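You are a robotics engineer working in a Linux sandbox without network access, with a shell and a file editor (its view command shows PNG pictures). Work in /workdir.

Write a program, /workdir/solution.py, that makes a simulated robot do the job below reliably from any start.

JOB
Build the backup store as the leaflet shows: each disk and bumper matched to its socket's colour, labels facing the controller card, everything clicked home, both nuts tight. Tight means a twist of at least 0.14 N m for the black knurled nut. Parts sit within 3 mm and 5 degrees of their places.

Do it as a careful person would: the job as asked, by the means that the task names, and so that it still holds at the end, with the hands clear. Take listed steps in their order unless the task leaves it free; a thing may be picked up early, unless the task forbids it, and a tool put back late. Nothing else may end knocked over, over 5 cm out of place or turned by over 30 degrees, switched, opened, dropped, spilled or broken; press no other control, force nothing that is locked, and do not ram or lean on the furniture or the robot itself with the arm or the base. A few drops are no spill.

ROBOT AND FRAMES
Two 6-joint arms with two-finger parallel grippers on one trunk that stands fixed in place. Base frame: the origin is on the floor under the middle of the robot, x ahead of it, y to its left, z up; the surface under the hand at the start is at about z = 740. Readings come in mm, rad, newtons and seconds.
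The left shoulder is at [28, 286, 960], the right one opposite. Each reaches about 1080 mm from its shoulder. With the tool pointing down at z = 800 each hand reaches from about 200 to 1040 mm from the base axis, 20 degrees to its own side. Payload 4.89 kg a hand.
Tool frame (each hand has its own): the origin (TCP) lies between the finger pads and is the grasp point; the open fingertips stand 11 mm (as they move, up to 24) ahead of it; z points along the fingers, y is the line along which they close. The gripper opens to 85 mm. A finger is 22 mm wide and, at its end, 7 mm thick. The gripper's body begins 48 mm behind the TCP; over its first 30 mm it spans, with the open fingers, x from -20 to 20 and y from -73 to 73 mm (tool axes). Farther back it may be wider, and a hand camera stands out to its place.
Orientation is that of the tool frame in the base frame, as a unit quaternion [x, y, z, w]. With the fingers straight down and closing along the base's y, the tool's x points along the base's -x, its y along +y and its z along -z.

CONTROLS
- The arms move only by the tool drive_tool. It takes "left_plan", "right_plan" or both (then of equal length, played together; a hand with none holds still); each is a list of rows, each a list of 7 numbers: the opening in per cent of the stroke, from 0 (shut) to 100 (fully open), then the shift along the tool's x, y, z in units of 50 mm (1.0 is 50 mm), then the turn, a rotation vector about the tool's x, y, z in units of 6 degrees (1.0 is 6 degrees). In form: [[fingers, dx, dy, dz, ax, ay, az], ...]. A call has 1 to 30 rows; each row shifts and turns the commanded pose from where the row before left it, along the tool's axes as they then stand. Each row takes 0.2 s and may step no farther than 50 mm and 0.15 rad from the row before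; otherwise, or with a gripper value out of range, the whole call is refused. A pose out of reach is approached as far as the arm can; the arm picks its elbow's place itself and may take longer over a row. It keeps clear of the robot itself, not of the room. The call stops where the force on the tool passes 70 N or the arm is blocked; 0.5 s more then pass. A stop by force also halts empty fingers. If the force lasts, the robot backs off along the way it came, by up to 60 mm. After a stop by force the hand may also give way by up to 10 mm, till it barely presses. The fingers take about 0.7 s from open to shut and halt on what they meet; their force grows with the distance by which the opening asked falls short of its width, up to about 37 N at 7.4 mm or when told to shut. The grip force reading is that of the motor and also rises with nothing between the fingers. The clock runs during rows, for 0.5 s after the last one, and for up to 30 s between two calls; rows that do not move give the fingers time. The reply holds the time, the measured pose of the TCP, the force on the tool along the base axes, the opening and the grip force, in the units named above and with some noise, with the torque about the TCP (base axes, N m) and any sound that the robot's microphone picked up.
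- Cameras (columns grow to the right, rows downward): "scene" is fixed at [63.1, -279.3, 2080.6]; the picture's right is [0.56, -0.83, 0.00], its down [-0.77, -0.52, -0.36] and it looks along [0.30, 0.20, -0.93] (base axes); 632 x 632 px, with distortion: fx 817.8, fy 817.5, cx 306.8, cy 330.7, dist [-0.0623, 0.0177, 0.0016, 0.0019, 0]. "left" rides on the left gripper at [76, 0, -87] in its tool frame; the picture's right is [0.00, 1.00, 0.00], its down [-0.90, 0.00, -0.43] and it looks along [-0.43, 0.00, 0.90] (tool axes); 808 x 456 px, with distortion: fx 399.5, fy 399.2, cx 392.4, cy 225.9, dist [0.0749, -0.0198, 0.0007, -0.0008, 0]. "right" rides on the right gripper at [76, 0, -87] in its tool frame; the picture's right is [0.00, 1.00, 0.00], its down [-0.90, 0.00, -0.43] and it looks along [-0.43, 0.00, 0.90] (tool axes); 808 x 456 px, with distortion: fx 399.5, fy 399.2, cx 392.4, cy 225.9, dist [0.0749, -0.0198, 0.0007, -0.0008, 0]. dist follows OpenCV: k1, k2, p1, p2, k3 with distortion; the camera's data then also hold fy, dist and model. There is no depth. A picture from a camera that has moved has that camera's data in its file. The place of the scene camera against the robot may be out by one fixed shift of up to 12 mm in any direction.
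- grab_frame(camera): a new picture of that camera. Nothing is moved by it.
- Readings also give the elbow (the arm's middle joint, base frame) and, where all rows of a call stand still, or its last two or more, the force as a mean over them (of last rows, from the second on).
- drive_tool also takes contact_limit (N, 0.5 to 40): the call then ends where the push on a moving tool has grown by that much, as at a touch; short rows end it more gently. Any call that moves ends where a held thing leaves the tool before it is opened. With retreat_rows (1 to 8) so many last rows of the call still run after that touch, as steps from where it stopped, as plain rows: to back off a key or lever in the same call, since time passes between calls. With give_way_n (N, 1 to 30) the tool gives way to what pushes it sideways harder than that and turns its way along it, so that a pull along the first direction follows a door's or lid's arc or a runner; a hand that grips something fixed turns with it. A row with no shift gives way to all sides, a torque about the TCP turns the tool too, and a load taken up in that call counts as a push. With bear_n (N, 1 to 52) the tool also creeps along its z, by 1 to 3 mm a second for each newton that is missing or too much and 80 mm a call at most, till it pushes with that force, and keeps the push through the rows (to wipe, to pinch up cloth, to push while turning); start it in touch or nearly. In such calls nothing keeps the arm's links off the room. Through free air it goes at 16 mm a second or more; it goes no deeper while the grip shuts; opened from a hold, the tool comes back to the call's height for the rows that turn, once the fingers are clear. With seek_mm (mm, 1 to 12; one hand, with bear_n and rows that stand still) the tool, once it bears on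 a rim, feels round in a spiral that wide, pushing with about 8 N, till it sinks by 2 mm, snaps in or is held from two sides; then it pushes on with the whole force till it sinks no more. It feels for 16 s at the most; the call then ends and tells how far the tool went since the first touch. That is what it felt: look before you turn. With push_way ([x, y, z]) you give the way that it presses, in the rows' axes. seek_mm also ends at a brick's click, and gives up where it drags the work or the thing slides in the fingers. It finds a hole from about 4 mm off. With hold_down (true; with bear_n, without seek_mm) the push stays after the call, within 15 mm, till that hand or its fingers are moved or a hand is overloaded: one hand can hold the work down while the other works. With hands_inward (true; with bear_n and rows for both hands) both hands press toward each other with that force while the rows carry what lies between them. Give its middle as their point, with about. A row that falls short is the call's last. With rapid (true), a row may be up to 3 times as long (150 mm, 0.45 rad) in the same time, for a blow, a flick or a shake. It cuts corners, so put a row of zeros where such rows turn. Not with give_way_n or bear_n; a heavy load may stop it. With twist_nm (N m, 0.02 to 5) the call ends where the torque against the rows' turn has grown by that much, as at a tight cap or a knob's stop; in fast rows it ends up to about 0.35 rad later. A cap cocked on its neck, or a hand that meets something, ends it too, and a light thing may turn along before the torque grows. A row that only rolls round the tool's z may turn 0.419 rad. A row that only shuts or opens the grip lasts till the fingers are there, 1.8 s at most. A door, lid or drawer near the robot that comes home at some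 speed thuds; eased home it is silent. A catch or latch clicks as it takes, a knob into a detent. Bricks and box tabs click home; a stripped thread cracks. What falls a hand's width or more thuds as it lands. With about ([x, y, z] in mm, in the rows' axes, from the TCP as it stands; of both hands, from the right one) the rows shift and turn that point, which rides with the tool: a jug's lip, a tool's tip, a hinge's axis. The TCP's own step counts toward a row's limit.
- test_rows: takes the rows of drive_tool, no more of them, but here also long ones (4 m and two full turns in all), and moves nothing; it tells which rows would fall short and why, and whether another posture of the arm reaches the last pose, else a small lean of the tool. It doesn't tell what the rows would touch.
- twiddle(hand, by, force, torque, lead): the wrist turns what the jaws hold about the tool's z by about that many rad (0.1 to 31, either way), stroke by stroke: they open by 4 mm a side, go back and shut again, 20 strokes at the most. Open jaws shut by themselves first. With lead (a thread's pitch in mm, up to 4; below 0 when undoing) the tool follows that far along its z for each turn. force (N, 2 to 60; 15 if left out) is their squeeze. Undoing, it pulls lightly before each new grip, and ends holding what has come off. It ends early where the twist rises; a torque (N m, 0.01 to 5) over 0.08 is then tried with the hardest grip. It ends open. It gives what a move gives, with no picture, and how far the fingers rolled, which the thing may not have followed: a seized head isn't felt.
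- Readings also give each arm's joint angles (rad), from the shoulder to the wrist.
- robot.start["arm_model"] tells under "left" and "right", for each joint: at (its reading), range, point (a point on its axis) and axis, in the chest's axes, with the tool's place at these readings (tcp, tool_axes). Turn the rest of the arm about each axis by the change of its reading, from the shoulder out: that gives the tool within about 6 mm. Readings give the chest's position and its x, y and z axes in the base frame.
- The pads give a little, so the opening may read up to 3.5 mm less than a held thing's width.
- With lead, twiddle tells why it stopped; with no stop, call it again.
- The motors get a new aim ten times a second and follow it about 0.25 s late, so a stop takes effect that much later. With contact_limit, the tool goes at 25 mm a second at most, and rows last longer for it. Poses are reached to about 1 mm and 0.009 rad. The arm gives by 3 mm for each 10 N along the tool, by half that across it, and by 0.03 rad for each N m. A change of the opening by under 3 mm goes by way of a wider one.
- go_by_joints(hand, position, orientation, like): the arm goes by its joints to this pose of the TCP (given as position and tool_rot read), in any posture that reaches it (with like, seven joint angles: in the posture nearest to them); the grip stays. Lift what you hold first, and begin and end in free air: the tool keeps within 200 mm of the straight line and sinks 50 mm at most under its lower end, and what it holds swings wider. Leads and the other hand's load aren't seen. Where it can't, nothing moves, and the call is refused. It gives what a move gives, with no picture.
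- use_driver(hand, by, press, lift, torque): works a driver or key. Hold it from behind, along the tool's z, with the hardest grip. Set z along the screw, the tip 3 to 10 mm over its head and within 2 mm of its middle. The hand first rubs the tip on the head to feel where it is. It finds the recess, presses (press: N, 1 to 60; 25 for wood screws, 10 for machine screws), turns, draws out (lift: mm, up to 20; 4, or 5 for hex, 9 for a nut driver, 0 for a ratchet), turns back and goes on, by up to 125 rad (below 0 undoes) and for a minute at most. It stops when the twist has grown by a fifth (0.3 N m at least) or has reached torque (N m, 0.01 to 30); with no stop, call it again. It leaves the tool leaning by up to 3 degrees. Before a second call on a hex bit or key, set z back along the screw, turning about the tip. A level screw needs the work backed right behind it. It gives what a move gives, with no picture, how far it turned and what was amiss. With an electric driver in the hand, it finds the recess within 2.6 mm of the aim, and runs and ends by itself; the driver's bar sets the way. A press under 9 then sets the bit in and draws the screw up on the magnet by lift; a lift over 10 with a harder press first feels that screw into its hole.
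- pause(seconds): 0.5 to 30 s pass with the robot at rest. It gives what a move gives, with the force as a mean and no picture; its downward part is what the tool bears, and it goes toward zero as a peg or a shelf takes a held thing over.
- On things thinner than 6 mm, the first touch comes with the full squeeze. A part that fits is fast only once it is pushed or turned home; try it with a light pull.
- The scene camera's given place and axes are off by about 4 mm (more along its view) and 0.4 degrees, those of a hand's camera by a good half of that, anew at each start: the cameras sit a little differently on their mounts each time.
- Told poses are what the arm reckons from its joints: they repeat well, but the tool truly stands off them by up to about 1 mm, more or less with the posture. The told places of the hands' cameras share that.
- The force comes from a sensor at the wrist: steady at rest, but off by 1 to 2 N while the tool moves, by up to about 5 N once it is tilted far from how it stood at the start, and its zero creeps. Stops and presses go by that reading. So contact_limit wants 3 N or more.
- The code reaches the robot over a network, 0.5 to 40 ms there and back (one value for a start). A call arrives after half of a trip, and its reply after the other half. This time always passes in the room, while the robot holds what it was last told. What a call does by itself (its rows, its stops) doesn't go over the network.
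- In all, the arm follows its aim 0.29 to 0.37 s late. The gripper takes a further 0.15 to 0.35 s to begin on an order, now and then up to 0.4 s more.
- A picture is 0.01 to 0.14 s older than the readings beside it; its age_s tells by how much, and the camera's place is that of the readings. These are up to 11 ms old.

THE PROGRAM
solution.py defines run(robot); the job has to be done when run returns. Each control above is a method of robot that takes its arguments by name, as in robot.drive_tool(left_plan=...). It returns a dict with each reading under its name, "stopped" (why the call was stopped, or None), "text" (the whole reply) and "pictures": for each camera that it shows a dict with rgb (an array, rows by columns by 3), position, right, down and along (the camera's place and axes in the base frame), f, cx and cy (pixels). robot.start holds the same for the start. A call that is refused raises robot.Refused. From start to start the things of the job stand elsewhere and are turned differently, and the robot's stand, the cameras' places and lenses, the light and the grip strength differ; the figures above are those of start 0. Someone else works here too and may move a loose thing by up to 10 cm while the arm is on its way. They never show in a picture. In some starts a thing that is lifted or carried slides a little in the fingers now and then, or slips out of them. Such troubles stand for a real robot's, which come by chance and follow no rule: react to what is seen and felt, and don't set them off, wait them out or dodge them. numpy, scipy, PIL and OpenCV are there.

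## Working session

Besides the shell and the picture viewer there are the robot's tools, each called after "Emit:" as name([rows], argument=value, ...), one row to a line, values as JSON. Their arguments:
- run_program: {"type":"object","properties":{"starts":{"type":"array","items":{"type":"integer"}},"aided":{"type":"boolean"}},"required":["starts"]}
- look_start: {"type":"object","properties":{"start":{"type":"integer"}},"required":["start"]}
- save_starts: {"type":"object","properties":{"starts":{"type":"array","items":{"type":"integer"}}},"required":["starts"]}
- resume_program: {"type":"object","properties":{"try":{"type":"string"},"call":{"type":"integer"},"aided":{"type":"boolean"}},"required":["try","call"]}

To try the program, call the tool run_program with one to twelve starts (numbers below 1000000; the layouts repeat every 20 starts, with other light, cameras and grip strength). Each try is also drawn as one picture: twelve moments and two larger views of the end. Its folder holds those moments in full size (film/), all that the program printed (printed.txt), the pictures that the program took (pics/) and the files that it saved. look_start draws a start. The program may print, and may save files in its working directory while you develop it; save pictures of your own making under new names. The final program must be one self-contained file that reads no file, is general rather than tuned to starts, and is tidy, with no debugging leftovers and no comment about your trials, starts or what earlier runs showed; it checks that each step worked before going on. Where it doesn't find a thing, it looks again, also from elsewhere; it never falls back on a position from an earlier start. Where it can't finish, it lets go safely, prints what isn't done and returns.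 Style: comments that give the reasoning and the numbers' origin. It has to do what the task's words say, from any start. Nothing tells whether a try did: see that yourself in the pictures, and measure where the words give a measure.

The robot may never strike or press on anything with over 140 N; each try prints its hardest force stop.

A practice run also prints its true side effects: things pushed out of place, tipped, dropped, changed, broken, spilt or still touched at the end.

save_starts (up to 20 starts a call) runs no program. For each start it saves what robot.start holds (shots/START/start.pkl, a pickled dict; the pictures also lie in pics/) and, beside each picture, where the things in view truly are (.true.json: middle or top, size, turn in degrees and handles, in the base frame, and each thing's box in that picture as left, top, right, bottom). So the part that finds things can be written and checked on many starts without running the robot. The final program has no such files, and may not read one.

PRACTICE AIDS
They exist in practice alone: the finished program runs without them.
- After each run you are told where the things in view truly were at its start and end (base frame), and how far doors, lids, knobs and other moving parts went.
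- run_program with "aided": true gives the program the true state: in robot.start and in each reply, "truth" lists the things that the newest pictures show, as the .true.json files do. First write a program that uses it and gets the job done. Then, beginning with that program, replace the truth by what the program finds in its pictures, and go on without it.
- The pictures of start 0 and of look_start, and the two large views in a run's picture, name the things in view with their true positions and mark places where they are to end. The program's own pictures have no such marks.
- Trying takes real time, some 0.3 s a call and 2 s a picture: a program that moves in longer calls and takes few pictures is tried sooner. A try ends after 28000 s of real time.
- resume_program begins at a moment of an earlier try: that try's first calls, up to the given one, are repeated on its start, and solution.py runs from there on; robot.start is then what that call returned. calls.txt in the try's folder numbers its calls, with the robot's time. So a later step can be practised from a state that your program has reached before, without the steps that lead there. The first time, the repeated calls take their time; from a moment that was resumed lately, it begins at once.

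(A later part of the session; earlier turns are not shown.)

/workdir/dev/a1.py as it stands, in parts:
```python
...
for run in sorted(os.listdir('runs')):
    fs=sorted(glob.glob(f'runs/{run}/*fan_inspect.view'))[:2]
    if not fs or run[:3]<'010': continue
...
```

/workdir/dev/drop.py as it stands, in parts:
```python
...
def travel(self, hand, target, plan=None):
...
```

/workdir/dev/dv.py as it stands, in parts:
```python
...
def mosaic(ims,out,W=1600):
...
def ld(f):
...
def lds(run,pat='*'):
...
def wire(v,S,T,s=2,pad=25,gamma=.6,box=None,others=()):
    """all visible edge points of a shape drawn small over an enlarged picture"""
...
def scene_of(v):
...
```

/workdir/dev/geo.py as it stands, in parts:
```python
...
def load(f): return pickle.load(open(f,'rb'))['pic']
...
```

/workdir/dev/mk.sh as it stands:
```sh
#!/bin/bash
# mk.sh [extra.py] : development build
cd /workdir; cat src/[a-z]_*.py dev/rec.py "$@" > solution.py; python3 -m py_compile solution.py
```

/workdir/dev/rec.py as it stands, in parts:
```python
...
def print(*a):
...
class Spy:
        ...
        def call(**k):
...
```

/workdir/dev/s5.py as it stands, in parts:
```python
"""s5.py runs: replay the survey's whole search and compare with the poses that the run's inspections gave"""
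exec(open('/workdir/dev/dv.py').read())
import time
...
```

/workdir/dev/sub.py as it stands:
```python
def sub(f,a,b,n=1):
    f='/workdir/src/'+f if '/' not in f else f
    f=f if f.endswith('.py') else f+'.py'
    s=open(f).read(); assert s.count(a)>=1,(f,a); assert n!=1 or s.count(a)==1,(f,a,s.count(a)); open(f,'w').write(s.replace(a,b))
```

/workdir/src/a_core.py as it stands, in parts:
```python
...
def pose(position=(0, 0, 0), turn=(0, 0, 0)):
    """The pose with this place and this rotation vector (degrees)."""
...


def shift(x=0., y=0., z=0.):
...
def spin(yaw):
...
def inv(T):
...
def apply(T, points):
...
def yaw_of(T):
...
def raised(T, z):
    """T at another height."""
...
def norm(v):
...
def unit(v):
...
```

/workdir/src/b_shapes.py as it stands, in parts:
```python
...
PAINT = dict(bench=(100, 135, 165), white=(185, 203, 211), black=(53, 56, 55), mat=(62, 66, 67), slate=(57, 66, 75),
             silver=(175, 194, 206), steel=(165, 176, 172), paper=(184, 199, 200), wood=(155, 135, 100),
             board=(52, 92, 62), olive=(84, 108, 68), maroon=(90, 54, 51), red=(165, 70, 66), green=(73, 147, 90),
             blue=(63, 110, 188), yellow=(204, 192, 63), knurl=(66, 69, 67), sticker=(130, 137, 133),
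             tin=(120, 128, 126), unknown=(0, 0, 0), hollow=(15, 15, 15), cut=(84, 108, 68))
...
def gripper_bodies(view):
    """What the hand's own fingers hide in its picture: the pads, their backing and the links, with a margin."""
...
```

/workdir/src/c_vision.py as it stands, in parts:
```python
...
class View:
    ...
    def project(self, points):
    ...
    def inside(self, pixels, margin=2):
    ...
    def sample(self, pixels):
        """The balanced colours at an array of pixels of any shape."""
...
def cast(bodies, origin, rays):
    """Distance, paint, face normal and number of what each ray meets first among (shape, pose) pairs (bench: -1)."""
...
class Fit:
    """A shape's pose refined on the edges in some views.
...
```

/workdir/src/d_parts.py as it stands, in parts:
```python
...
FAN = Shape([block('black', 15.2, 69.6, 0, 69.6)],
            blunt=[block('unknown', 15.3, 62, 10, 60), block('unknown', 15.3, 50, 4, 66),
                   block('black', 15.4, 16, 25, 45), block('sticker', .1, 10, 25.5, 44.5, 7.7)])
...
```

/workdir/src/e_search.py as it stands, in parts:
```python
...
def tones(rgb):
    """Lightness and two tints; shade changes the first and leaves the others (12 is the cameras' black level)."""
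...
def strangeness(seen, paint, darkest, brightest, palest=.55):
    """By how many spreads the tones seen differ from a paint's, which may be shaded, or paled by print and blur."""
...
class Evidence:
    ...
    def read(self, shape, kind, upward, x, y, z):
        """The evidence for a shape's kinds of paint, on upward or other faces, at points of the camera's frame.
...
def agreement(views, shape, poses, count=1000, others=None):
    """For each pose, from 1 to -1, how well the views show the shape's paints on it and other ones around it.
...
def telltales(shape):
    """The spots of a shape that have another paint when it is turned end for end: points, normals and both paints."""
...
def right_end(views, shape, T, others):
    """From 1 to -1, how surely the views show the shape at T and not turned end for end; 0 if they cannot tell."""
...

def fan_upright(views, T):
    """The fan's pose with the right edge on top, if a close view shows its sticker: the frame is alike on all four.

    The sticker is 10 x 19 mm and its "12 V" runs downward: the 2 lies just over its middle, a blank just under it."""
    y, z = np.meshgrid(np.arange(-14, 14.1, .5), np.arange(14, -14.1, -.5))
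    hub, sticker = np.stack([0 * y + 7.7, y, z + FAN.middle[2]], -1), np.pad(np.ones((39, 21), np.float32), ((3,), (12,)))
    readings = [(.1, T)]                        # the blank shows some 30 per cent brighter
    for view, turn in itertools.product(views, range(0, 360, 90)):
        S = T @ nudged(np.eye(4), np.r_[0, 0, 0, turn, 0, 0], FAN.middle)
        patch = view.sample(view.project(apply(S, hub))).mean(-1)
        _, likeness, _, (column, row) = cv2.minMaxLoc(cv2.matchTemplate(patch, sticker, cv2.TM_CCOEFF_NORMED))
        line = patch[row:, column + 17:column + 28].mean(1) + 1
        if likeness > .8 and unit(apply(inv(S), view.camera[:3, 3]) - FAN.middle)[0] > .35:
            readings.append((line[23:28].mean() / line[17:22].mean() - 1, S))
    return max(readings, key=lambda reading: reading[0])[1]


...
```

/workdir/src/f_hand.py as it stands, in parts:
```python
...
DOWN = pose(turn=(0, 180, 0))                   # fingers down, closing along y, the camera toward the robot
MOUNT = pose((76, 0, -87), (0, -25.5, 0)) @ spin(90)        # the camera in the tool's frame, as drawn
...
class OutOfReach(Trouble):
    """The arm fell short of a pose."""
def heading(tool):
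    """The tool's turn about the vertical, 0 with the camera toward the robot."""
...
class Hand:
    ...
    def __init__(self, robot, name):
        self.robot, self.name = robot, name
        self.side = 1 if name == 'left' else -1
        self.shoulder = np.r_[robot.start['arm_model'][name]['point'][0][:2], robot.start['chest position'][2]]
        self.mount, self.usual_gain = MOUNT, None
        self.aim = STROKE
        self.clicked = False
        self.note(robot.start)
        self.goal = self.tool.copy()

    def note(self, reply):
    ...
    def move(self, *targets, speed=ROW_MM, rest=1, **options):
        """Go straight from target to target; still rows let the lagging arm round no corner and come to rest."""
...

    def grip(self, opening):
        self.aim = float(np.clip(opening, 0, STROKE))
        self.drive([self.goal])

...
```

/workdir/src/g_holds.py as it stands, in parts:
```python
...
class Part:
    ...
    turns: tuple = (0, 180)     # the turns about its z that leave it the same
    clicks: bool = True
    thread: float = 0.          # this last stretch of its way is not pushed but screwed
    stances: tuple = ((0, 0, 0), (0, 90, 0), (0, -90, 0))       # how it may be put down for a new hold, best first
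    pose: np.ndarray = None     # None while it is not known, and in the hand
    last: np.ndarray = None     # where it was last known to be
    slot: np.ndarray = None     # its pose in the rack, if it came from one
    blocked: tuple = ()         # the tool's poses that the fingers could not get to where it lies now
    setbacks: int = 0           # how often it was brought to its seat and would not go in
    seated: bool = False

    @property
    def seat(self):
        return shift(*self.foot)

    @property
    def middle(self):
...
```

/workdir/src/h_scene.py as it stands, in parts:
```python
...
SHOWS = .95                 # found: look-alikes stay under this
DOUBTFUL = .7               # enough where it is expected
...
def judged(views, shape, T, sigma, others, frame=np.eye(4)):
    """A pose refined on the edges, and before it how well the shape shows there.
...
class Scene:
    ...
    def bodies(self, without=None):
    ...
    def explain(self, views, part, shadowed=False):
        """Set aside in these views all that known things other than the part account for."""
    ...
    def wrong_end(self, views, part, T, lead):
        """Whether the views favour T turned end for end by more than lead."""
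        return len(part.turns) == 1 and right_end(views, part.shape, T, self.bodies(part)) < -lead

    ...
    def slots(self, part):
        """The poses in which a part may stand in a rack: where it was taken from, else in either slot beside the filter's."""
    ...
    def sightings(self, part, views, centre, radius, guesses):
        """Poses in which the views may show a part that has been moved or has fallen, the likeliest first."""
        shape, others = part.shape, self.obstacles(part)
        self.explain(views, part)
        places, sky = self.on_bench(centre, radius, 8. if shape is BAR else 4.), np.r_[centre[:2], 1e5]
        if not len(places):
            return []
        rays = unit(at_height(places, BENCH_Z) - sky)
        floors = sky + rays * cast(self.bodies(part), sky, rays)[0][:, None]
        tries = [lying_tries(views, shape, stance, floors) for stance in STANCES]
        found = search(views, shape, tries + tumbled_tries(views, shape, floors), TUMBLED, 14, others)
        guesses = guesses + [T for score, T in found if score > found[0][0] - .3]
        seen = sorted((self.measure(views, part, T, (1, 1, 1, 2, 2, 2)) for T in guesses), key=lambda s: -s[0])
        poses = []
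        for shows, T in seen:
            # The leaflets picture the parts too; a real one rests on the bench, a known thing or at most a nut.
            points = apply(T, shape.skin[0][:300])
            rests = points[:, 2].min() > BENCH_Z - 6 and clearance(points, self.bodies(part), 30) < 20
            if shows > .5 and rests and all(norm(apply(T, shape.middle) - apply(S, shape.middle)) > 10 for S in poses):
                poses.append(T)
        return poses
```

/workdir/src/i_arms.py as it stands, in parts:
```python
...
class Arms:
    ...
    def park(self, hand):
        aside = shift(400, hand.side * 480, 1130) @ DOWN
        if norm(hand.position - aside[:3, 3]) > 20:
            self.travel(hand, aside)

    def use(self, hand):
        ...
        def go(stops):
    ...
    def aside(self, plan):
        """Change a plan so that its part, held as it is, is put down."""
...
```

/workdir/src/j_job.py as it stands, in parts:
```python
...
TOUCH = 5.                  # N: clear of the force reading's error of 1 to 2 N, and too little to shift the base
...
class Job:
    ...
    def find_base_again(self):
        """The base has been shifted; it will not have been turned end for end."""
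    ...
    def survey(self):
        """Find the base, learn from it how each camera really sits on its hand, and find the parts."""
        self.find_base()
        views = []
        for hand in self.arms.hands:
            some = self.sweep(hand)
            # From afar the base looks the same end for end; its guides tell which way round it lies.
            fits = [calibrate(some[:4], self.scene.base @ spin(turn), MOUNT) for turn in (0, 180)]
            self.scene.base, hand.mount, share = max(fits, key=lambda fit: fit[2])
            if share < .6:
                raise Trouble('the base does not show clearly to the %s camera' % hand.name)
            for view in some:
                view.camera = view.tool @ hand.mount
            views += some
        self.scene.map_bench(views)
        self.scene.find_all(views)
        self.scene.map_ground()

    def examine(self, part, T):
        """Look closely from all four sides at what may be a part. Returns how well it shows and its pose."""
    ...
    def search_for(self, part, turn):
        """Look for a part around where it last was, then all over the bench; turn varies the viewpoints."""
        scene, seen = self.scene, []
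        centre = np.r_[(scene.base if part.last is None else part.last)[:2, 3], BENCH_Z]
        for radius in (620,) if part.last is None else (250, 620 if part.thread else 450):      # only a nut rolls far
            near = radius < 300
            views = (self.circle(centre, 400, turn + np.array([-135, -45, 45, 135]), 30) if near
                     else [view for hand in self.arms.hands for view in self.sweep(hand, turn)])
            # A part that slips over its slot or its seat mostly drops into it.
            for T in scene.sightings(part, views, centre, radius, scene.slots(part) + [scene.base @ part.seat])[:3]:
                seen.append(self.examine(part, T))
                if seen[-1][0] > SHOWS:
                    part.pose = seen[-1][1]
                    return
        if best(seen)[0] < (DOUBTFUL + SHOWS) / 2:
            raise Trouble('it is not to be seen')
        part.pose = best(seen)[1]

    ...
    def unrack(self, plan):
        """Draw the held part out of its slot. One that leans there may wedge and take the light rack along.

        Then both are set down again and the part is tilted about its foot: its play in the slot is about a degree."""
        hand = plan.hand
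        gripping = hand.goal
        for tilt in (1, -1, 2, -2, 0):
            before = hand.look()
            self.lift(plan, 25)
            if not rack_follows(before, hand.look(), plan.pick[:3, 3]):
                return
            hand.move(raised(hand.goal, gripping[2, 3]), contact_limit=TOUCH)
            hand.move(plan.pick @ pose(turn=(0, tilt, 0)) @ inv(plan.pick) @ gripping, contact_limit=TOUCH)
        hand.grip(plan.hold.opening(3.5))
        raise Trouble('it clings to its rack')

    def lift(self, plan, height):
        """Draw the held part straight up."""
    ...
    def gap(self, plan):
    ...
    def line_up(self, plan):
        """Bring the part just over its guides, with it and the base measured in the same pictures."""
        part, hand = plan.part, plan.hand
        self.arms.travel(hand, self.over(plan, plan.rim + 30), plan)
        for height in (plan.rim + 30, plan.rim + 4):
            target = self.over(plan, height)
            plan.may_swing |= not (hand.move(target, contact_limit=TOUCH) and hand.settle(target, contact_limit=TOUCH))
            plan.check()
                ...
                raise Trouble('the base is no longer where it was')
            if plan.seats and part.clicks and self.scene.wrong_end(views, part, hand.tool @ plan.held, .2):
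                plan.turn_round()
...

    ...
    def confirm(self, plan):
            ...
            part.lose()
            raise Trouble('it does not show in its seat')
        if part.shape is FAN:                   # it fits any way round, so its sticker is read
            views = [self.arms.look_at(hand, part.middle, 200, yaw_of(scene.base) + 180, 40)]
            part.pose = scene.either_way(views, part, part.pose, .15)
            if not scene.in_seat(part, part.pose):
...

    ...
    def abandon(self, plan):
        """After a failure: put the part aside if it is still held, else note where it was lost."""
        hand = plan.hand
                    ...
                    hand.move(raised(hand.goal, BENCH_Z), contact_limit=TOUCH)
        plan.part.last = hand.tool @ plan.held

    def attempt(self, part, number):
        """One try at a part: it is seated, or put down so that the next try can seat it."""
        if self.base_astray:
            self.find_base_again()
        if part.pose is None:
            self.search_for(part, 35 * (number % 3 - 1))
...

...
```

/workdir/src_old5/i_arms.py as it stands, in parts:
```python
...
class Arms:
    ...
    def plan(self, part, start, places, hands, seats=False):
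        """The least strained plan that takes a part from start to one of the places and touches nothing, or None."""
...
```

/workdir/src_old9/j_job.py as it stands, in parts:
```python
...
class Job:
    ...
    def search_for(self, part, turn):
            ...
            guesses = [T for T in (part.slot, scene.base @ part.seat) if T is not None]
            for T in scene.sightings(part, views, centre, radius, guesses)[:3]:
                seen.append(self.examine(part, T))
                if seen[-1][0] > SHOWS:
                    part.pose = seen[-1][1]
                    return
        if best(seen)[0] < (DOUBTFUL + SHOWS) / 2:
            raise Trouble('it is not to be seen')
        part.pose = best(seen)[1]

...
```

```bash
cd /workdir; awk '/== card/{f=1} f{print} /== yellow disk/{exit}' runs/026_start76/log.txt | grep -E '^[A-Z=]' | grep -v -e ^SIGHT -e ^BASE -e ^EXAM | cut -c1-150 | head -40; echo; awk '/== green bumper/{f=1} f{print} /== red bumper/{exit}' runs/026_start76/log.txt | grep -E '^[A-Z=]' | grep -v -e ^SIGHT -e ^BASE -e ^EXAM -e ^SEEK| cut -c1-150 | head -60
```

```text
== card call 372 cpu 178
INSPECT card ['1.24', '1.24'] moved (-0.0,0.5,-0.0 / 0.3,0.8,0.6) true [0.3 0.4 0. ] dyaw -1 tilt 1
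RACK False [50, 1066]
TAKE card right seats w56 cost 0.0 lean 1 m7 [] opening 55.9
DROP card at [179. 106.  55.] 
PRINT card: it slipped out of the fingers
== card call 392 cpu 180
SEARCH cpu 13 card (600.6,-178.8,748.0 / -9.0,85.4,-15.6) true [ 0.4  0.2 -1.3] dyaw 2 tilt 86
DRAG card right (643.2,-190.5,779.3 / 0.0,180.0,0.0) [  36. -135.    0.]
== card call 421 cpu 199
SEARCH cpu 20 card (637.1,-312.9,747.6 / -7.9,85.2,-14.6) true [-0.1  0.3 -1. ] dyaw -1 tilt 86
DRAG card right (670.9,-320.3,777.1 / 0.0,180.0,0.0) [-39. -23.   0.]
== card call 454 cpu 225
SEARCH cpu 18 card (598.8,-334.7,747.8 / -6.4,86.0,-13.9) true [ 0.3  0.5 -0.7] dyaw 0 tilt 86
DRAG card right (636.7,-346.8,778.0 / 0.0,180.0,0.0) [ -70. -121.    0.]
== card call 486 cpu 247
SEARCH cpu 24 card (528.6,-453.3,747.8 / -5.8,86.1,-14.5) true [ 0.5  0.5 -0.7] dyaw 1 tilt 86
DRAG card right (572.8,-453.6,775.4 / 0.0,180.0,0.0) [ 70. 121.   0.]
== card call 517 cpu 276
SEARCH cpu 17 card (598.2,-336.3,746.9 / 4.3,89.9,-4.3) true [-0.   0.1  0.1] dyaw -14 tilt 89
INSPECT card ['1.19', '1.18', '1.19'] moved (0.0,0.2,0.2 / -0.0,0.0,-0.0) true [-0.3 -0.1  0.1] dyaw -18 tilt 89
TAKE card right RELAY w56 cost 0.2 lean 0 m7 ['1.00'] opening 55.9
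HOLD card same (0.2,-0.2,-0.3 / 0.0,-0.8,0.4) 1.01 slid 0.64 swung 1.01 true [0.5 0.1 0. ] dyaw -66 tilt 89
HOLD card same (0.2,-0.2,-0.3 / 0.0,-0.8,0.3) 1.01 slid 0.67 swung 0.00 true [0.5 0.1 0.4] dyaw -66 tilt 90
== card call 581 cpu 299
INSPECT card ['0.95', '0.96', '1.05'] moved (-0.0,1.5,-1.0 / -0.0,-0.0,0.0) true [-0.5 -1.   0.1] dyaw -58 tilt 89
TAKE card right seats w56 cost 3.4 lean 45 m7 [] opening 70.3
PRINT card: the fingers met something on their way to it
GAVE UP card
== yellow disk call 591 cpu 302

== green bumper call 1300 cpu 522
INSPECT green bumper ['1.35', '1.59'] moved (-0.6,0.2,-0.0 / 0.0,0.0,0.2) true [0.  0.7 0.1] dyaw -0 tilt 0
TAKE green bumper right seats w76 cost 0.8 lean 0 m7 ['1.34'] opening 76.0
DROP green bumper at [172. -17. 122.] 
PRINT green bumper: it slipped out of the fingers
== green bumper call 1319 cpu 524
SEARCH cpu 14 green bumper (432.3,-211.1,753.7 / -175.3,41.1,0.0) true [-0.3  0.1  0.1] dyaw 0 tilt 180
INSPECT green bumper ['1.26', '1.25', '1.39'] moved (-0.2,1.0,-3.7 / 0.4,5.5,-0.2) true [-0.3  1.2 -3.5] dyaw 0 tilt 180
TAKE green bumper right RELAY w76 cost 2.7 lean 40 m7 ['1.17'] opening 75.6
HOLD green bumper MOVED (-2.8,-0.0,-1.5 / 0.0,28.6,-0.0) 0.76 slid 0.91 swung 1.33 true [ 0.4 -1.4 -8.1] dyaw 2 tilt 96
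HOLD green bumper same (-2.8,-0.0,-1.6 / 0.0,28.6,-0.1) 1.30 slid 1.02 swung 0.00 true [-1.5  1.9 -7.6] dyaw -47 tilt 124
== green bumper call 1376 cpu 545
INSPECT green bumper ['1.16', '-0.06', '1.33'] moved (0.0,0.1,-10.9 / -1.7,0.0,0.0) true [-0.3  0.7  0.3] dyaw -0 tilt 90
TAKE green bumper right seats w76 cost 1.2 lean 45 m7 ['1.17'] opening 76.0
HOLD green bumper MOVED (-3.0,0.2,-0.3 / 1.3,18.5,-1.1) 1.01 slid 0.28 swung 1.42 true [-0.   1.5  0.9] dyaw 0 tilt 2
HOLD green bumper MOVED (-5.1,0.2,4.4 / 1.4,18.6,-1.2) 1.17 slid 1.41 swung 0.00 true [ 0.8 -0.1  5.9] dyaw -19 tilt 72
HOLD green bumper same (-5.1,0.3,4.4 / 1.3,18.7,-1.2) 1.34 slid 1.24 swung 0.00 true [ 0.3 -0.3  6. ] dyaw 84 tilt 71
PRINT green bumper: it has swung in the fingers
== green bumper call 1416 cpu 553
INSPECT green bumper ['1.60', '1.29', '1.61'] moved (0.0,1.1,4.6 / -0.0,-0.0,-0.0) true [-0.6  0.1  0.3] dyaw -80 tilt 90
TAKE green bumper right seats w76 cost 1.2 lean 45 m7 ['1.19'] opening 76.0
HOLD green bumper MOVED (-0.8,0.1,0.1 / 0.0,13.3,-0.0) 1.20 slid 0.41 swung 1.42 true [-0.5 -0.5  0.9] dyaw -1 tilt 0
HOLD green bumper MOVED (12.3,0.0,8.2 / -0.2,13.3,0.2) 0.14 slid 0.34 swung 0.00 true [-0.8  0.2 16.4] dyaw -0 tilt 13
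PUSH green bumper False gap -5.8 
HOLD green bumper MOVED (-3.6,0.0,17.6 / -0.2,-43.3,-0.1) -0.40 slid 0.13 swung 1.15 true [ 0.  13.1 -2.8] dyaw -2 tilt 13
HOLD green bumper same (-3.3,-0.0,17.5 / -0.2,-42.8,-0.1) 1.21 slid 0.86 swung 0.00 true [-9.   0.7  9. ] dyaw -1 tilt 43
HOLD green bumper same (-3.3,0.0,17.5 / -0.2,-42.7,-0.1) 1.19 slid 0.86 swung 0.00 true [-9.8 -0.1  9.4] dyaw -1 tilt 43
PRINT green bumper: it has swung in the fingers
== green bumper call 1474 cpu 565
INSPECT green bumper ['1.28', '1.05', '1.25'] moved (2.8,1.1,0.0 / 0.0,0.0,-0.4) true [-0.2  1.1  1.1] dyaw -1 tilt 90
TAKE green bumper right seats w76 cost 0.8 lean 0 m7 ['1.29'] opening 76.0
HOLD green bumper same (-0.6,0.0,-0.1 / 0.0,2.8,-0.0) 1.63 slid 0.68 swung 0.00 true [-0.3 -1.5  1. ] dyaw -60 tilt 90
HOLD green bumper same (-0.5,0.0,-0.3 / 0.1,2.9,0.0) 1.40 slid 0.62 swung 0.00 true [-0.3 -0.7  0.4] dyaw 5 tilt 87
PUSH green bumper False gap 4.9 
HOLD green bumper same (-0.6,0.0,-0.1 / 0.0,2.8,-0.0) 1.61 slid 0.67 swung 1.61 true [-0.1 -1.2  0.6] dyaw 3 tilt 87
HOLD green bumper same (-0.5,0.0,-0.2 / 0.0,2.9,0.0) 1.43 slid 0.63 swung 0.00 true [ 0.4 -1.   1.2] dyaw 5 tilt 87
PUSH green bumper False gap 5.1 
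HOLD green bumper same (-0.6,0.0,-0.1 / 0.0,2.8,-0.0) 1.57 slid 0.68 swung 1.59 true [-0.6 -1.8  1. ] dyaw -4 tilt 87
HOLD green bumper same (-0.7,-0.0,-0.0 / -0.0,2.8,-0.1) 1.34 slid 0.67 swung 0.00 true [ 0.3 -0.7  0.8] dyaw -5 tilt 87
PUSH green bumper False gap 5.2 
HOLD green bumper same (-0.6,0.0,-0.1 / 0.0,2.8,-0.0) 1.61 slid 0.63 swung 1.60 true [-2.  -0.3  0.9] dyaw -3 tilt 87
HOLD green bumper same (-0.9,0.0,0.3 / 0.0,2.5,-0.1) 1.57 slid 0.62 swung 0.00 true [-1.5  0.   1.2] dyaw -4 tilt 87
PRINT green bumper: it does not go home
== green bumper call 1562 cpu 584
INSPECT green bumper ['1.33', '1.33', '1.26'] moved (1.4,1.1,0.0 / -0.0,0.0,-0.3) true [-0.6  1.1  1.1] dyaw 0 tilt 90
TAKE green bumper right seats w76 cost 0.8 lean 0 m7 ['1.45'] opening 76.0
HOLD green bumper same (-0.9,0.0,-0.6 / 0.1,-0.0,-0.1) 1.29 slid 0.68 swung 0.00 true [-0.8 -0.5  0.5] dyaw 25 tilt 90
HOLD green bumper same (-0.2,0.1,-0.9 / 0.4,0.0,-0.6) 0.99 slid 0.77 swung 0.00 true [-0.1 -0.5  0.2] dyaw 46 tilt 90
PUSH green bumper False gap 5.6 
HOLD green bumper MOVED (-1.4,0.0,-0.8 / 0.1,4.1,-0.1) 1.31 slid 0.70 swung 1.61 true [-0.4 -0.1  0.6] dyaw -74 tilt 90
HOLD green bumper same (-0.5,0.0,-1.7 / 0.1,4.3,-0.3) 1.41 slid 0.63 swung 0.00 true [-0.1  0.2 -1.1] dyaw 4 tilt 86
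PUSH green bumper False gap 6.8 
HOLD green bumper same (-1.5,0.0,-0.6 / 0.1,3.7,-0.2) 1.45 slid 0.72 swung 1.48 true [ 0.1 -1.1  0.3] dyaw -2 tilt 86
HOLD green bumper same (-1.3,0.0,-0.8 / 0.1,3.7,-0.2) 1.37 slid 0.63 swung 0.00 true [ 0.3 -0.7  0.1] dyaw -2 tilt 87
PUSH green bumper False gap 5.8 
HOLD green bumper same (-1.5,0.0,-0.7 / 0.1,3.9,-0.1) 1.58 slid 0.87 swung 1.58 true [-0.6 -0.1  0.2] dyaw -2 tilt 86
HOLD green bumper same (-1.5,0.0,-0.6 / 0.1,3.9,-0.1) 1.55 slid 0.86 swung 0.00 true [-1.   0.2  1. ] dyaw -2 tilt 86
PRINT green bumper: it does not go home
== green bumper call 1648 cpu 606
INSPECT green bumper ['1.40', '1.36', '1.47'] moved (1.1,1.2,0.0 / 0.0,-0.0,-0.1) true [-0.5  1.4  1.1] dyaw 0 tilt 90
```

```bash
cd /workdir; n=$(awk '{ if (match($0,/ e-?[0-9.]+,-?[0-9.]+,-?[0-9.]+\//)) { s=substr($0,RSTART+2,RLENGTH-3); split(s,a,","); if (a[1]^2+a[2]^2+a[3]^2>900 && $0 !~ /stopped/) {print NR; exit} } }' runs/026_start62/log.txt); sed -n "$((n-9)),$((n+3))p" runs/026_start62/log.txt | cut -c1-250; python3 - <<'EOF'
import pickle,glob
s=pickle.load(open('/workdir/shots/1000/start.pkl','rb')); print([k for k in s if 'joint' in k], s['left_joint angles'], s['right_joint angles']); m=s['arm_model']['left']; print(m['at'],m['range'])
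EOF
grep -n "go_by_joints" -r src dev/x*.py | head -3; grep -c . /dev/null; grep -l "cannot get there" runs/0[12]*/printed.txt
```

```text
PUSH green bumper False gap 8.4 
 1614 l 472.7,-50.6,888.2 h90 e1.6,0.0,0.4/-0.2,0.2,-0.0 F-1,-2,-1 M0.34,-0.05,-0.09 w76.0 q43 
 1616 l 470.9,-46.9,900.6 h91 e1.3,0.4,0.2/-0.2,0.3,0.3 F-1,-2,-0 M0.24,-0.07,-0.07 w76.0 q43 
 1618 l 470.9,-47.0,900.6 h91 e1.3,0.3,0.2/-0.2,0.3,0.3 F-1,-2,-0 M0.25,-0.08,-0.08 w76.0 q43 
 1619 l 469.5,-47.5,900.5 h91 e1.3,0.2,0.3/-0.3,0.1,0.3 F-1,-2,-0 M0.23,-0.04,-0.05 w76.0 q43 
  look 176_l_green-bumper_lineup call 869
HOLD green bumper MOVED (-4.7,0.0,-5.3 / -0.0,-35.3,0.1) 0.65 slid 0.23 swung 0.86 true [ -0.4   1.8 -14. ] dyaw 1 tilt 81
 1622 l 469.6,-47.3,924.8 h91 e1.4,0.4,-0.4/-0.3,0.1,0.3 F-1,-2,-1 M0.26,-0.05,-0.06 w76.0 q43 
 1629 l 588.9,91.5,896.9 h96 e-0.1,-1.8,-0.9/4.0,-5.0,8.5 F0,2,2 M0.33,-0.01,-0.26 w76.0 q43 
 1632 l 588.9,92.7,1100.1 h96 e-92.3,-82.4,272.4/5.8,-6.1,12.0 F-0,2,2 M0.30,-0.01,-0.17 w76.0 q43 
 1642 l 588.2,92.6,916.5 h96 e-2.6,-0.7,176.5/0.0,-0.1,0.6 F1,3,2 M0.31,0.01,-0.36 w76.0 q42 the left forearm leant on something, up to 76 N | stopped in row 6 (left hand): the arm was blocked (forearm on something outside)
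 1643 l 588.2,92.9,916.6 h96 e-0.0,0.3,0.1/0.0,0.0,0.0 F0,2,2 M0.38,0.01,-0.29 w83.2 q0 heard: thud
 1646 l 583.8,132.4,916.5 h97 e0.1,0.1,-0.2/0.2,0.3,-0.1 F0,2,2 M0.32,-0.03,-0.29 w83.2 q0 
['left_joint angles', 'right_joint angles'] [0.258, 0.112, 0.0, 1.669, 1.78, 1.571, 0.258] [-0.12, 0.103, 0.0, 1.745, 1.848, 1.571, -0.12]
[0.25883, 0.11205, 0.0, 1.66836, 1.77989, 1.57062, 0.25848] [[-2.96706, 2.96706], [-1.65806, 1.95477], [0.0, 0.0], [0.03491, 2.86234], [-1.15192, 4.76475], [-2.96706, 2.96706], [-3.05433, 3.05433]]
0
runs/018_start20/printed.txt
runs/019_start38/printed.txt
runs/026_start62/printed.txt
```

```bash
cd /workdir; export OMP_NUM_THREADS=1; cat > /tmp/t5.py <<'EOF'
exec(open('/workdir/dev/dv.py').read())
run='026_start69'; ims=[]
v=lds(run,'*fan_lineup')[1]; sc=scene_of(v); p=sc.parts[3]; sc.explain([v],p,True); T=v.tool@v.extra['plan']['nominal']
def rep(vs,T,sig=(.6,.3,.6,.3,.5,.3)):
    f=Fit(vs,FAN,T,sig,sc.bodies(p),(4,2,1.5)); print('agree %.2f share %.2f'%(agreement(vs,FAN,f.pose[None],1000,sc.bodies(p))[0],f.share)); return f.pose
rep([v],T); rep([v],shift(z=-25)@T); ims.append(wire(v,FAN,T,1.5,60))
fs=sorted(glob.glob(f'runs/{run}/*fan_inspect.view')); vs=[ld(f) for f in fs[-2:]]; sc=scene_of(vs[0]); p=sc.parts[3]; sc.explain(vs,p); T=rep(vs,p.pose,(2,2,.3,.3,.3,2))
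for v in vs:
    ims.append(wire(v,FAN,T,1.5,40)); pts,n,pa=FAN.skin
    for k in FAN.kinds:
        w=apply(T,pts[(pa==k)&(n@T[2,:3]>.5)])
        if len(w): print(list(PAINT)[k],len(w),np.median(v.sample(v.project(w)),0),np.median(strangeness(tones(v.sample(v.project(w))),k,-.3,.2)))
mosaic(ims,'v/a.png',1300)
EOF
python3 /tmp/t5.py; grep -h "^HOLD fan" runs/02[25]*/log.txt | awk '{printf "%s/%s ",$7,$9}'
```

```text
agree -0.28 share 0.84
agree 0.31 share 0.40
agree -0.31 share 0.86
black 274 [48.87 52.29 52.79] 0.40934822
sticker 40 [50.62 54.19 54.94] 6.2526293
black 274 [44.72 48.28 46.74] 0.44113833
sticker 40 [44.72 46.88 45.15] 7.8105164
0.92/0.75 0.92/0.72 0.99/0.62 0.88/0.56 1.21/0.73 1.38/0.83 1.30/0.74 1.39/0.84 1.28/0.76 1.46/0.83 1.40/0.68 1.52/0.90 1.31/0.73 1.37/0.79 0.71/0.80 1.02/0.63 1.25/0.78 1.43/0.90 1.34/0.74 1.37/0.68 1.32/0.82 1.47/0.96 1.35/0.92 1.46/0.88 0.72/0.61 0.85/0.62 1.28/0.69 1.45/0.78 1.13/0.79 1.01/0.72 1.15/0.75 1.27/0.96 
```

View /workdir/v/a.png

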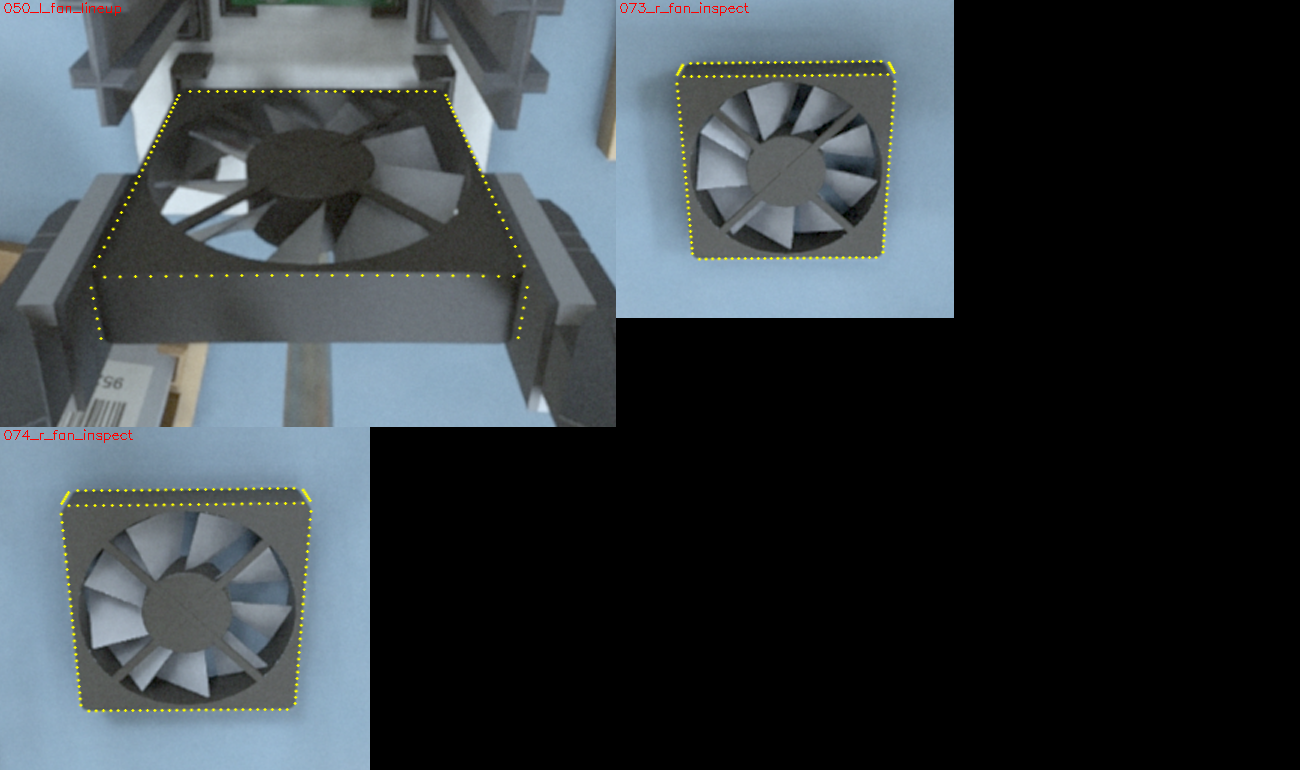

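```bash
cd /workdir; export OMP_NUM_THREADS=1; cat > /tmp/t6.py <<'EOF'
exec(open('/workdir/dev/dv.py').read())
pts,n,a,b=telltales(FAN); print(len(pts),np.unique(a,return_counts=True),pts.min(0),pts.max(0))
for run in ['026_start69','025_start49','025_start47','025_start48','025_start50','025_start51','025_start52','025_start54','026_start62','026_start67','026_start76','022_start43','022_start44','022_start45','022_start46']:
    fs=sorted(glob.glob(f'runs/{run}/*fan_inspect.view')); vs=[ld(f) for f in fs[:2]]; sc=scene_of(vs[0]); p=sc.parts[3]; sc.explain(vs,p)
    T=judged(vs,FAN,p.pose,(2,2,.5,1,1,2),sc.bodies(p))[1]; t=ld(sorted(glob.glob(f'runs/{run}/*fan_take.view'))[0]) if glob.glob(f'runs/{run}/*fan_take.view') else None
    v=lds(run,'*fan_lineup')[0]; s2=scene_of(v); H=v.tool@v.extra['plan']['nominal']
    print(run,'survey yaw %.0f'%yaw_of(p.pose),'pick %.0f'%yaw_of(v.extra['plan']['pick']),'inspect',['%.2f'%right_end(w,FAN,T,sc.bodies(p)) for w in (vs,vs[:1],vs[1:])],'hold %.2f'%right_end([v],FAN,H,s2.bodies(s2.parts[3])),'cam x %.0f'%apply(inv(T),vs[1].camera[:3,3])[0])
EOF
python3 /tmp/t6.py
```

```text
70 (array([ 2, 17]), array([33, 37])) [-7.7  -4.98 25.91] [ 7.75  4.8  42.97]
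026_start69 survey yaw 96 pick 97 inspect ['0.03', '0.00', '0.03'] hold -0.51 cam x 81
025_start49 survey yaw 95 pick -84 inspect ['0.19', '0.00', '0.19'] hold 0.49 cam x 89
025_start47 survey yaw -90 pick -90 inspect ['0.44', '0.00', '0.44'] hold 0.62 cam x 84
025_start48 survey yaw -58 pick -57 inspect ['0.54', '0.00', '0.54'] hold 0.61 cam x 80
025_start50 survey yaw -90 pick -90 inspect ['0.53', '0.00', '0.53'] hold 0.63 cam x 85
025_start51 survey yaw -105 pick -106 inspect ['-0.02', '0.00', '-0.02'] hold -0.02 cam x -87
025_start52 survey yaw -90 pick -90 inspect ['0.43', '0.00', '0.43'] hold 0.45 cam x 84
025_start54 survey yaw -90 pick -90 inspect ['0.39', '0.00', '0.39'] hold 0.59 cam x 83
026_start62 survey yaw -90 pick -81 inspect ['0.46', '0.00', '0.46'] hold 0.00 cam x 86
026_start67 survey yaw -90 pick -90 inspect ['0.41', '0.00', '0.41'] hold 0.64 cam x 81
026_start76 survey yaw -89 pick -89 inspect ['0.27', '0.00', '0.27'] hold 0.62 cam x -78
022_start43 survey yaw -93 pick -93 inspect ['0.36', '0.00', '0.36'] hold 0.58 cam x 87
022_start44 survey yaw -86 pick -86 inspect ['0.40', '0.00', '0.40'] hold 0.56 cam x 81
022_start45 survey yaw -91 pick -91 inspect ['0.44', '0.00', '0.44'] hold 0.61 cam x 83
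022_start46 survey yaw -93 pick -93 inspect ['0.49', '0.00', '0.49'] hold 0.65 cam x 83
```

```bash
cd /workdir; export OMP_NUM_THREADS=1; cp -r src src_old10; cat > /tmp/e.py <<'EOF'
exec(open('/workdir/dev/sub.py').read())
sub('e_search','''def fan_upright(views, T):''','''def sticker_side(views, T, others):
    """As right_end, for the fan. A shaded sticker is as dark as a lit hub, so it is compared with the hub around it.

    The hub is 26 mm across and the sticker covers its middle but never its diagonals; it shows some 0.6 lighter."""
    spots = np.array(list(itertools.product((-1, 1), repeat=2)))[:, None] * np.array([1., 2, 3, 7, 7.5, 8])[:, None]
    total, mass = 0., .2
    for view in views:
        eye = view.camera[:3, 3]
        facing = unit(apply(inv(T), eye) - FAN.middle)[0]
        points = apply(T, FAN.middle + np.insert(spots, 0, 7.7 * np.sign(facing), -1)).reshape(-1, 3)
        at, depth = view.project(points), cast(others + gripper_bodies(view), eye, unit(points - eye))[0]
        if abs(facing) > .25 and np.all(view.inside(at) & (depth > norm(points - eye))):
            light = tones(view.sample(at))[0].reshape(4, 6)
            lighter = np.percentile(light[:, :3], 60) - np.percentile(light[:, 3:], 25)
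            total, mass = total + facing * np.clip(lighter / .2 - 1, -1, 1), mass + abs(facing)
    return total / mass


def fan_upright(views, T):''')
sub('h_scene','''        return len(part.turns) == 1 and right_end(views, part.shape, T, self.bodies(part)) < -lead''','''        if part.shape is FAN:
            return sticker_side(views, T, self.bodies(part)) < -lead
        return len(part.turns) == 1 and right_end(views, part.shape, T, self.bodies(part)) < -lead''')
EOF
python3 /tmp/e.py; cat > /tmp/t6.py <<'EOF'
exec(open('/workdir/dev/dv.py').read())
for run in sys.argv[1:]:
    fs=sorted(glob.glob(f'runs/{run}/*fan_inspect.view')); vs=[ld(f) for f in fs[:2]]; sc=scene_of(vs[0]); p=sc.parts[3]; sc.explain(vs,p); O=sc.bodies(p)
    T=judged(vs,FAN,p.pose,(2,2,.5,1,1,2),O)[1]; sv=lds(run,'*survey')[-12:]
    for v in sv: v.camera=v.tool@vs[0].extra['state']['mounts'][v.hand=='right']
    hs=lds(run,'*fan_lineup')[:2]; cf=lds(run,'*fan_confirm')[1:2]
    print(run,'yaw %.0f'%yaw_of(p.pose),'survey %.2f'%sticker_side(sv,p.pose,O),'inspect %.2f'%sticker_side(vs,T,O),'hold',['%.2f'%sticker_side([v],v.tool@v.extra['plan']['nominal'],scene_of(v).bodies()) for v in hs],'confirm',['%.2f'%sticker_side([v],scene_of(v).base@p.seat,scene_of(v).bodies(None)[:1]) for v in cf],flush=True)
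if '026_start69' in sys.argv:
    fs=sorted(glob.glob('runs/026_start69/*fan_inspect.view')); vs=[ld(f) for f in fs[-2:]]; sc=scene_of(vs[0]); p=sc.parts[3]; print('flat',sticker_side(vs,p.pose,sc.bodies(p)))
EOF
python3 /tmp/t6.py 026_start69 025_start49 025_start47 025_start48 025_start50 025_start51 025_start52 025_start54 025_start53 019_start38 019_start40 > /tmp/a.txt & python3 /tmp/t6.py 026_start62 026_start67 026_start76 022_start43 022_start44 022_start45 022_start46 022_start36 022_start37 019_start41 019_start42; wait; cat /tmp/a.txt
```

```text
026_start62 yaw -90 survey 0.82 inspect 0.67 hold ['0.00', '0.00'] confirm ['0.76']
026_start67 yaw -90 survey 0.80 inspect 0.66 hold ['0.74', '0.74'] confirm ['0.76']
026_start76 yaw -89 survey 0.76 inspect 0.53 hold ['0.73', '0.73'] confirm ['0.76']
022_start43 yaw -93 survey 0.87 inspect 0.67 hold ['0.74', '0.74'] confirm ['0.76']
022_start44 yaw -86 survey 0.87 inspect 0.66 hold ['0.74', '0.74'] confirm ['0.76']
022_start45 yaw -91 survey 0.87 inspect 0.66 hold ['0.74', '0.74'] confirm ['0.76']
022_start46 yaw -93 survey 0.82 inspect 0.66 hold ['0.74', '0.74'] confirm ['0.76']
022_start36 yaw -89 survey 0.58 inspect 0.66 hold ['0.00', '0.00'] confirm ['0.76']
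022_start37 yaw -93 survey 0.86 inspect 0.66 hold ['0.00', '0.00'] confirm ['0.76']
019_start41 yaw -90 survey 0.78 inspect 0.66 hold ['0.73', '0.73'] confirm ['0.76']
019_start42 yaw -90 survey 0.82 inspect 0.66 hold ['0.74', '0.74'] confirm ['0.76']
026_start69 yaw 96 survey 0.00 inspect -0.66 hold ['-0.46', '-0.42'] confirm []
025_start49 yaw 95 survey 0.00 inspect 0.68 hold ['0.74', '0.74'] confirm ['0.76']
025_start47 yaw -90 survey 0.80 inspect 0.66 hold ['0.74', '0.74'] confirm ['0.76']
025_start48 yaw -58 survey 0.72 inspect 0.65 hold ['0.78', '0.78'] confirm ['0.76']
025_start50 yaw -90 survey 0.79 inspect 0.67 hold ['0.74', '0.74'] confirm ['0.76']
025_start51 yaw -105 survey 0.80 inspect 0.67 hold ['0.00', '0.00'] confirm ['0.76']
025_start52 yaw -90 survey 0.87 inspect 0.67 hold ['0.74', '0.74'] confirm ['0.76']
025_start54 yaw -90 survey 0.82 inspect 0.66 hold ['0.74', '0.74'] confirm ['0.76']
025_start53 yaw -86 survey 0.77 inspect 0.58 hold ['0.00', '0.00'] confirm ['0.76']
019_start38 yaw -90 survey 0.82 inspect 0.66 hold ['0.74', '0.74'] confirm ['0.76']
019_start40 yaw -90 survey 0.71 inspect 0.65 hold ['0.74', '0.74'] confirm ['0.76']
flat -0.7428095329215131
```

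```bash
cd /workdir; export OMP_NUM_THREADS=1; cat > /tmp/e.py <<'EOF'
exec(open('/workdir/dev/sub.py').read())
sub('j_job','if plan.seats and part.clicks and self.scene.wrong_end(','if plan.seats and self.scene.wrong_end(')
sub('j_job','''        hand = plan.hand
        if hand.move(shift(z=rest - 6 - self.gap(plan)) @ hand.goal, contact_limit=TOUCH) and not hand.clicked:
            return False
''','''        hand = plan.hand

        def meets_nothing():
            way = shift(z=min(rest - 6 - self.gap(plan), 0))
            return hand.move(way @ hand.goal, contact_limit=TOUCH) and not hand.clicked

        if meets_nothing():
            # Touch tells more than a picture: a slide that was seen has not happened.
            slid = apply(hand.tool @ (inv(plan.hold.tool) - plan.held), plan.part.shape.middle)[2]
            plan.gripped = plan.held = inv(hand.tool) @ shift(z=max(slid, 0)) @ hand.tool @ plan.held
            if meets_nothing():
                return False
''')
sub('j_job','''        """After a failure: put the part aside if it is still held, else note where it was lost."""''',
'''        """After a failure: put the part aside if it is still held. It is examined anew, as it may have been misjudged."""''')
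sub('j_job','''        plan.part.last = hand.tool @ plan.held
''','''        plan.part.last = hand.tool @ plan.held if plan.part.pose is None else plan.part.pose
        plan.part.pose = None
''')
sub('j_job','''            # A part that slips over its slot or its seat mostly drops into it.
            for T in scene.sightings(part, views, centre, radius, scene.slots(part) + [scene.base @ part.seat])[:3]:
                seen.append(self.examine(part, T))
                if seen[-1][0] > SHOWS:
                    part.pose = seen[-1][1]
                    return
''','''            for T in scene.sightings(part, views, centre, radius, guesses)[:3]:
                seen.append(self.examine(part, T))
                if seen[-1][0] > SHOWS:
                    part.pose, part.decoys = seen[-1][1], ()
                    return
                if seen[-1][0] < DOUBTFUL - .1:
                    part.decoys += apply(T, part.shape.middle)[:2],
''')
sub('j_job','''        for radius in (620,) if part.last''','''        # A part that slips over its slot or its seat mostly drops into it; or it lies where it was, the other way round.
        guesses = scene.slots(part) + [scene.base @ part.seat]
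        guesses += [part.last @ spin(yaw) for yaw in (0, 180) if part.last is not None]
        for radius in (620,) if part.last''')
sub('h_scene','''        if not len(places):
            return []
''','''        for decoy in part.decoys:
            places = places[norm(places - decoy) > 40]
        if not len(places):
            return []
''')
sub('g_holds','''    setbacks: int = 0 ''','''    decoys: tuple = ()          # the places at which a close look has shown something else, since it was lost
    setbacks: int = 0 ''')
sub('f_hand','''        self.clicked = False
''','''        self.clicked = self.fell_short = False
''')
sub('f_hand','''                self.goal = self.tool.copy()
                raise OutOfReach(''','''                self.goal, self.fell_short = self.tool.copy(), True
                raise OutOfReach(''')
sub('f_hand','''    def grip(self, opening):''','''    def unwind(self):
        """Rise, and go aside by the joints: a steep lean may have left the arm in a posture in which it reaches little."""
        with contextlib.suppress(Trouble):
            self.move(raised(self.goal, self.aside[2, 3]))
        self.fell_short = False
        self.call('go_by_joints', hand=self.name, position=self.aside[:3, 3].tolist(), like=self.posture,
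                  orientation=Rotation.from_matrix(self.aside[:3, :3]).as_quat().tolist())
        self.goal = self.tool.copy()

    def grip(self, opening):''')
sub('f_hand','''        self.mount, self.usual_gain = MOUNT, None
''','''        self.posture = [float(angle) for angle in robot.start[name + '_joint angles']]
        self.aside = shift(400, self.side * 480, 1130) @ DOWN           # where it is out of the other arm's way
        self.mount, self.usual_gain = MOUNT, None
''')
sub('i_arms','''        aside = shift(400, hand.side * 480, 1130) @ DOWN
        if norm(hand.position - aside[:3, 3]) > 20:
            self.travel(hand, aside)
''','''        if norm(hand.position - hand.aside[:3, 3]) > 20:
            self.travel(hand, hand.aside)
''')
sub('j_job','''        if self.base_astray:
            self.find_base_again()
''','''        for hand in self.arms.hands:
            if number and hand.fell_short:
                hand.unwind()
        if self.base_astray:
            self.find_base_again()
''')
EOF
python3 /tmp/e.py; sed -n 40,48p src/a_core.py
cat > /tmp/x.py <<'EOF'

def run(robot):
    job = Job(robot); hand = job.arms.hands[0]; J = lambda r: np.round(r['left_joint angles'], 2)
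    job.arms.park(job.arms.hands[1])
    a = hand.posture; flip = [a[0], a[1], 0., a[3], a[4] + np.pi if a[4] < 1.6 else a[4] - np.pi * .9, -a[5], a[6] - 3.]
    T = shift(600, 100, 1050) @ pose(turn=(50, 0, 0)) @ DOWN
    for like in (flip, None):
        try:
            if like:
                r = hand.call('go_by_joints', hand='left', position=T[:3, 3].tolist(), orientation=Rotation.from_matrix(T[:3, :3]).as_quat().tolist(), like=like); hand.goal = hand.tool.copy(); print('flipped', J(r), r['stopped'])
            else:
                hand.go(shift(600, 100, 950) @ pose(turn=(0, 45, 0)) @ DOWN)
        except Trouble as e: print(e)
        try: hand.unwind()
        except Trouble as e: print(e)
        print('unwound', J(hand.call('pause', seconds=.5)), hand.position, heading(hand.tool), hand.opening)
    print(hand.go(shift(550, 100, 1000) @ DOWN), hand.position)
EOF
dev/mk.sh /tmp/x.py
```

```text
def apply(T, points):
    return np.asarray(points, float) @ T[:3, :3].T + T[:3, 3]


def turn_of(T):
    return Rotation.from_matrix(T[:3, :3]).as_rotvec(degrees=True)


def yaw_of(T):
```

Emit:
run_program(starts=[0], aided=true)

```text
start 0: the program ran to its end; ended at 25 s after 11 calls; force stops 0; side effects: none; picture: runs/027_start0/film.png
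truly, at the start (base frame, mm): drive store base middle [484.0, -30.0, 814.0], turned -89.0 degrees; case fan middle [513.0, -241.0, 781.0], turned -90.0 degrees; white dust filter middle [513.0, -295.0, 790.0], turned -90.0 degrees; top bar middle [613.0, 171.0, 753.0], turned 86.0 degrees; drive backplane middle [354.0, -13.0, 754.0], turned -87.0 degrees; grooved wall middle [346.0, 228.0, 771.0], turned -103.0 degrees; grooved wall middle [414.0, 197.0, 771.0], turned -71.0 degrees; red controller card middle [513.0, -353.0, 786.0], turned -90.0 degrees; red banded hard disk middle [513.0, 232.0, 796.0], turned -88.0 degrees; green banded hard disk middle [516.0, 148.0, 796.0], turned -88.0 degrees; blue banded hard disk middle [512.0, 273.0, 796.0], turned -88.0 degrees; yellow banded hard disk middle [514.0, 190.0, 796.0], turned -88.0 degrees; red bumper middle [383.0, -264.0, 747.0], turned -98.0 degrees; green bumper middle [646.0, -344.0, 747.0], turned -89.0 degrees; blue bumper middle [607.0, -272.0, 747.0], turned -161.0 degrees; yellow bumper middle [364.0, -388.0, 747.0], turned -127.0 degrees
truly, at the end (base frame, mm): drive store base middle [484.0, -30.0, 814.0], turned -89.0 degrees; case fan middle [513.0, -241.0, 781.0], turned -90.0 degrees; white dust filter middle [513.0, -295.0, 790.0], turned -90.0 degrees; top bar middle [613.0, 171.0, 753.0], turned 86.0 degrees; drive backplane middle [354.0, -13.0, 754.0], turned -87.0 degrees; grooved wall middle [346.0, 228.0, 771.0], turned -103.0 degrees; grooved wall middle [414.0, 197.0, 771.0], turned -71.0 degrees; red controller card middle [513.0, -353.0, 786.0], turned -90.0 degrees; red banded hard disk middle [513.0, 232.0, 796.0], turned -88.0 degrees; green banded hard disk middle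 [516.0, 148.0, 796.0], turned -88.0 degrees; blue banded hard disk middle [512.0, 273.0, 796.0], turned -88.0 degrees; yellow banded hard disk middle [514.0, 190.0, 796.0], turned -88.0 degrees; red bumper middle [383.0, -264.0, 747.0], turned -98.0 degrees; green bumper middle [646.0, -344.0, 747.0], turned -89.0 degrees; blue bumper middle [607.0, -272.0, 747.0], turned -161.0 degrees; yellow bumper middle [364.0, -388.0, 747.0], turned -127.0 degrees
flipped [0.57 0.64 0.   1.04 1.1  2.27 0.78] None
unwound [-0.57 -0.42  0.    1.93  1.51  1.57 -0.57] [ 399.6  480.  1130.1] 0.3436590572935564 85.3
unwound [-0.57 -0.42  0.    1.93  1.51  1.57 -0.57] [ 399.9  479.7 1129.9] -0.0 85.3
True [549.7 100.  998.8]
```

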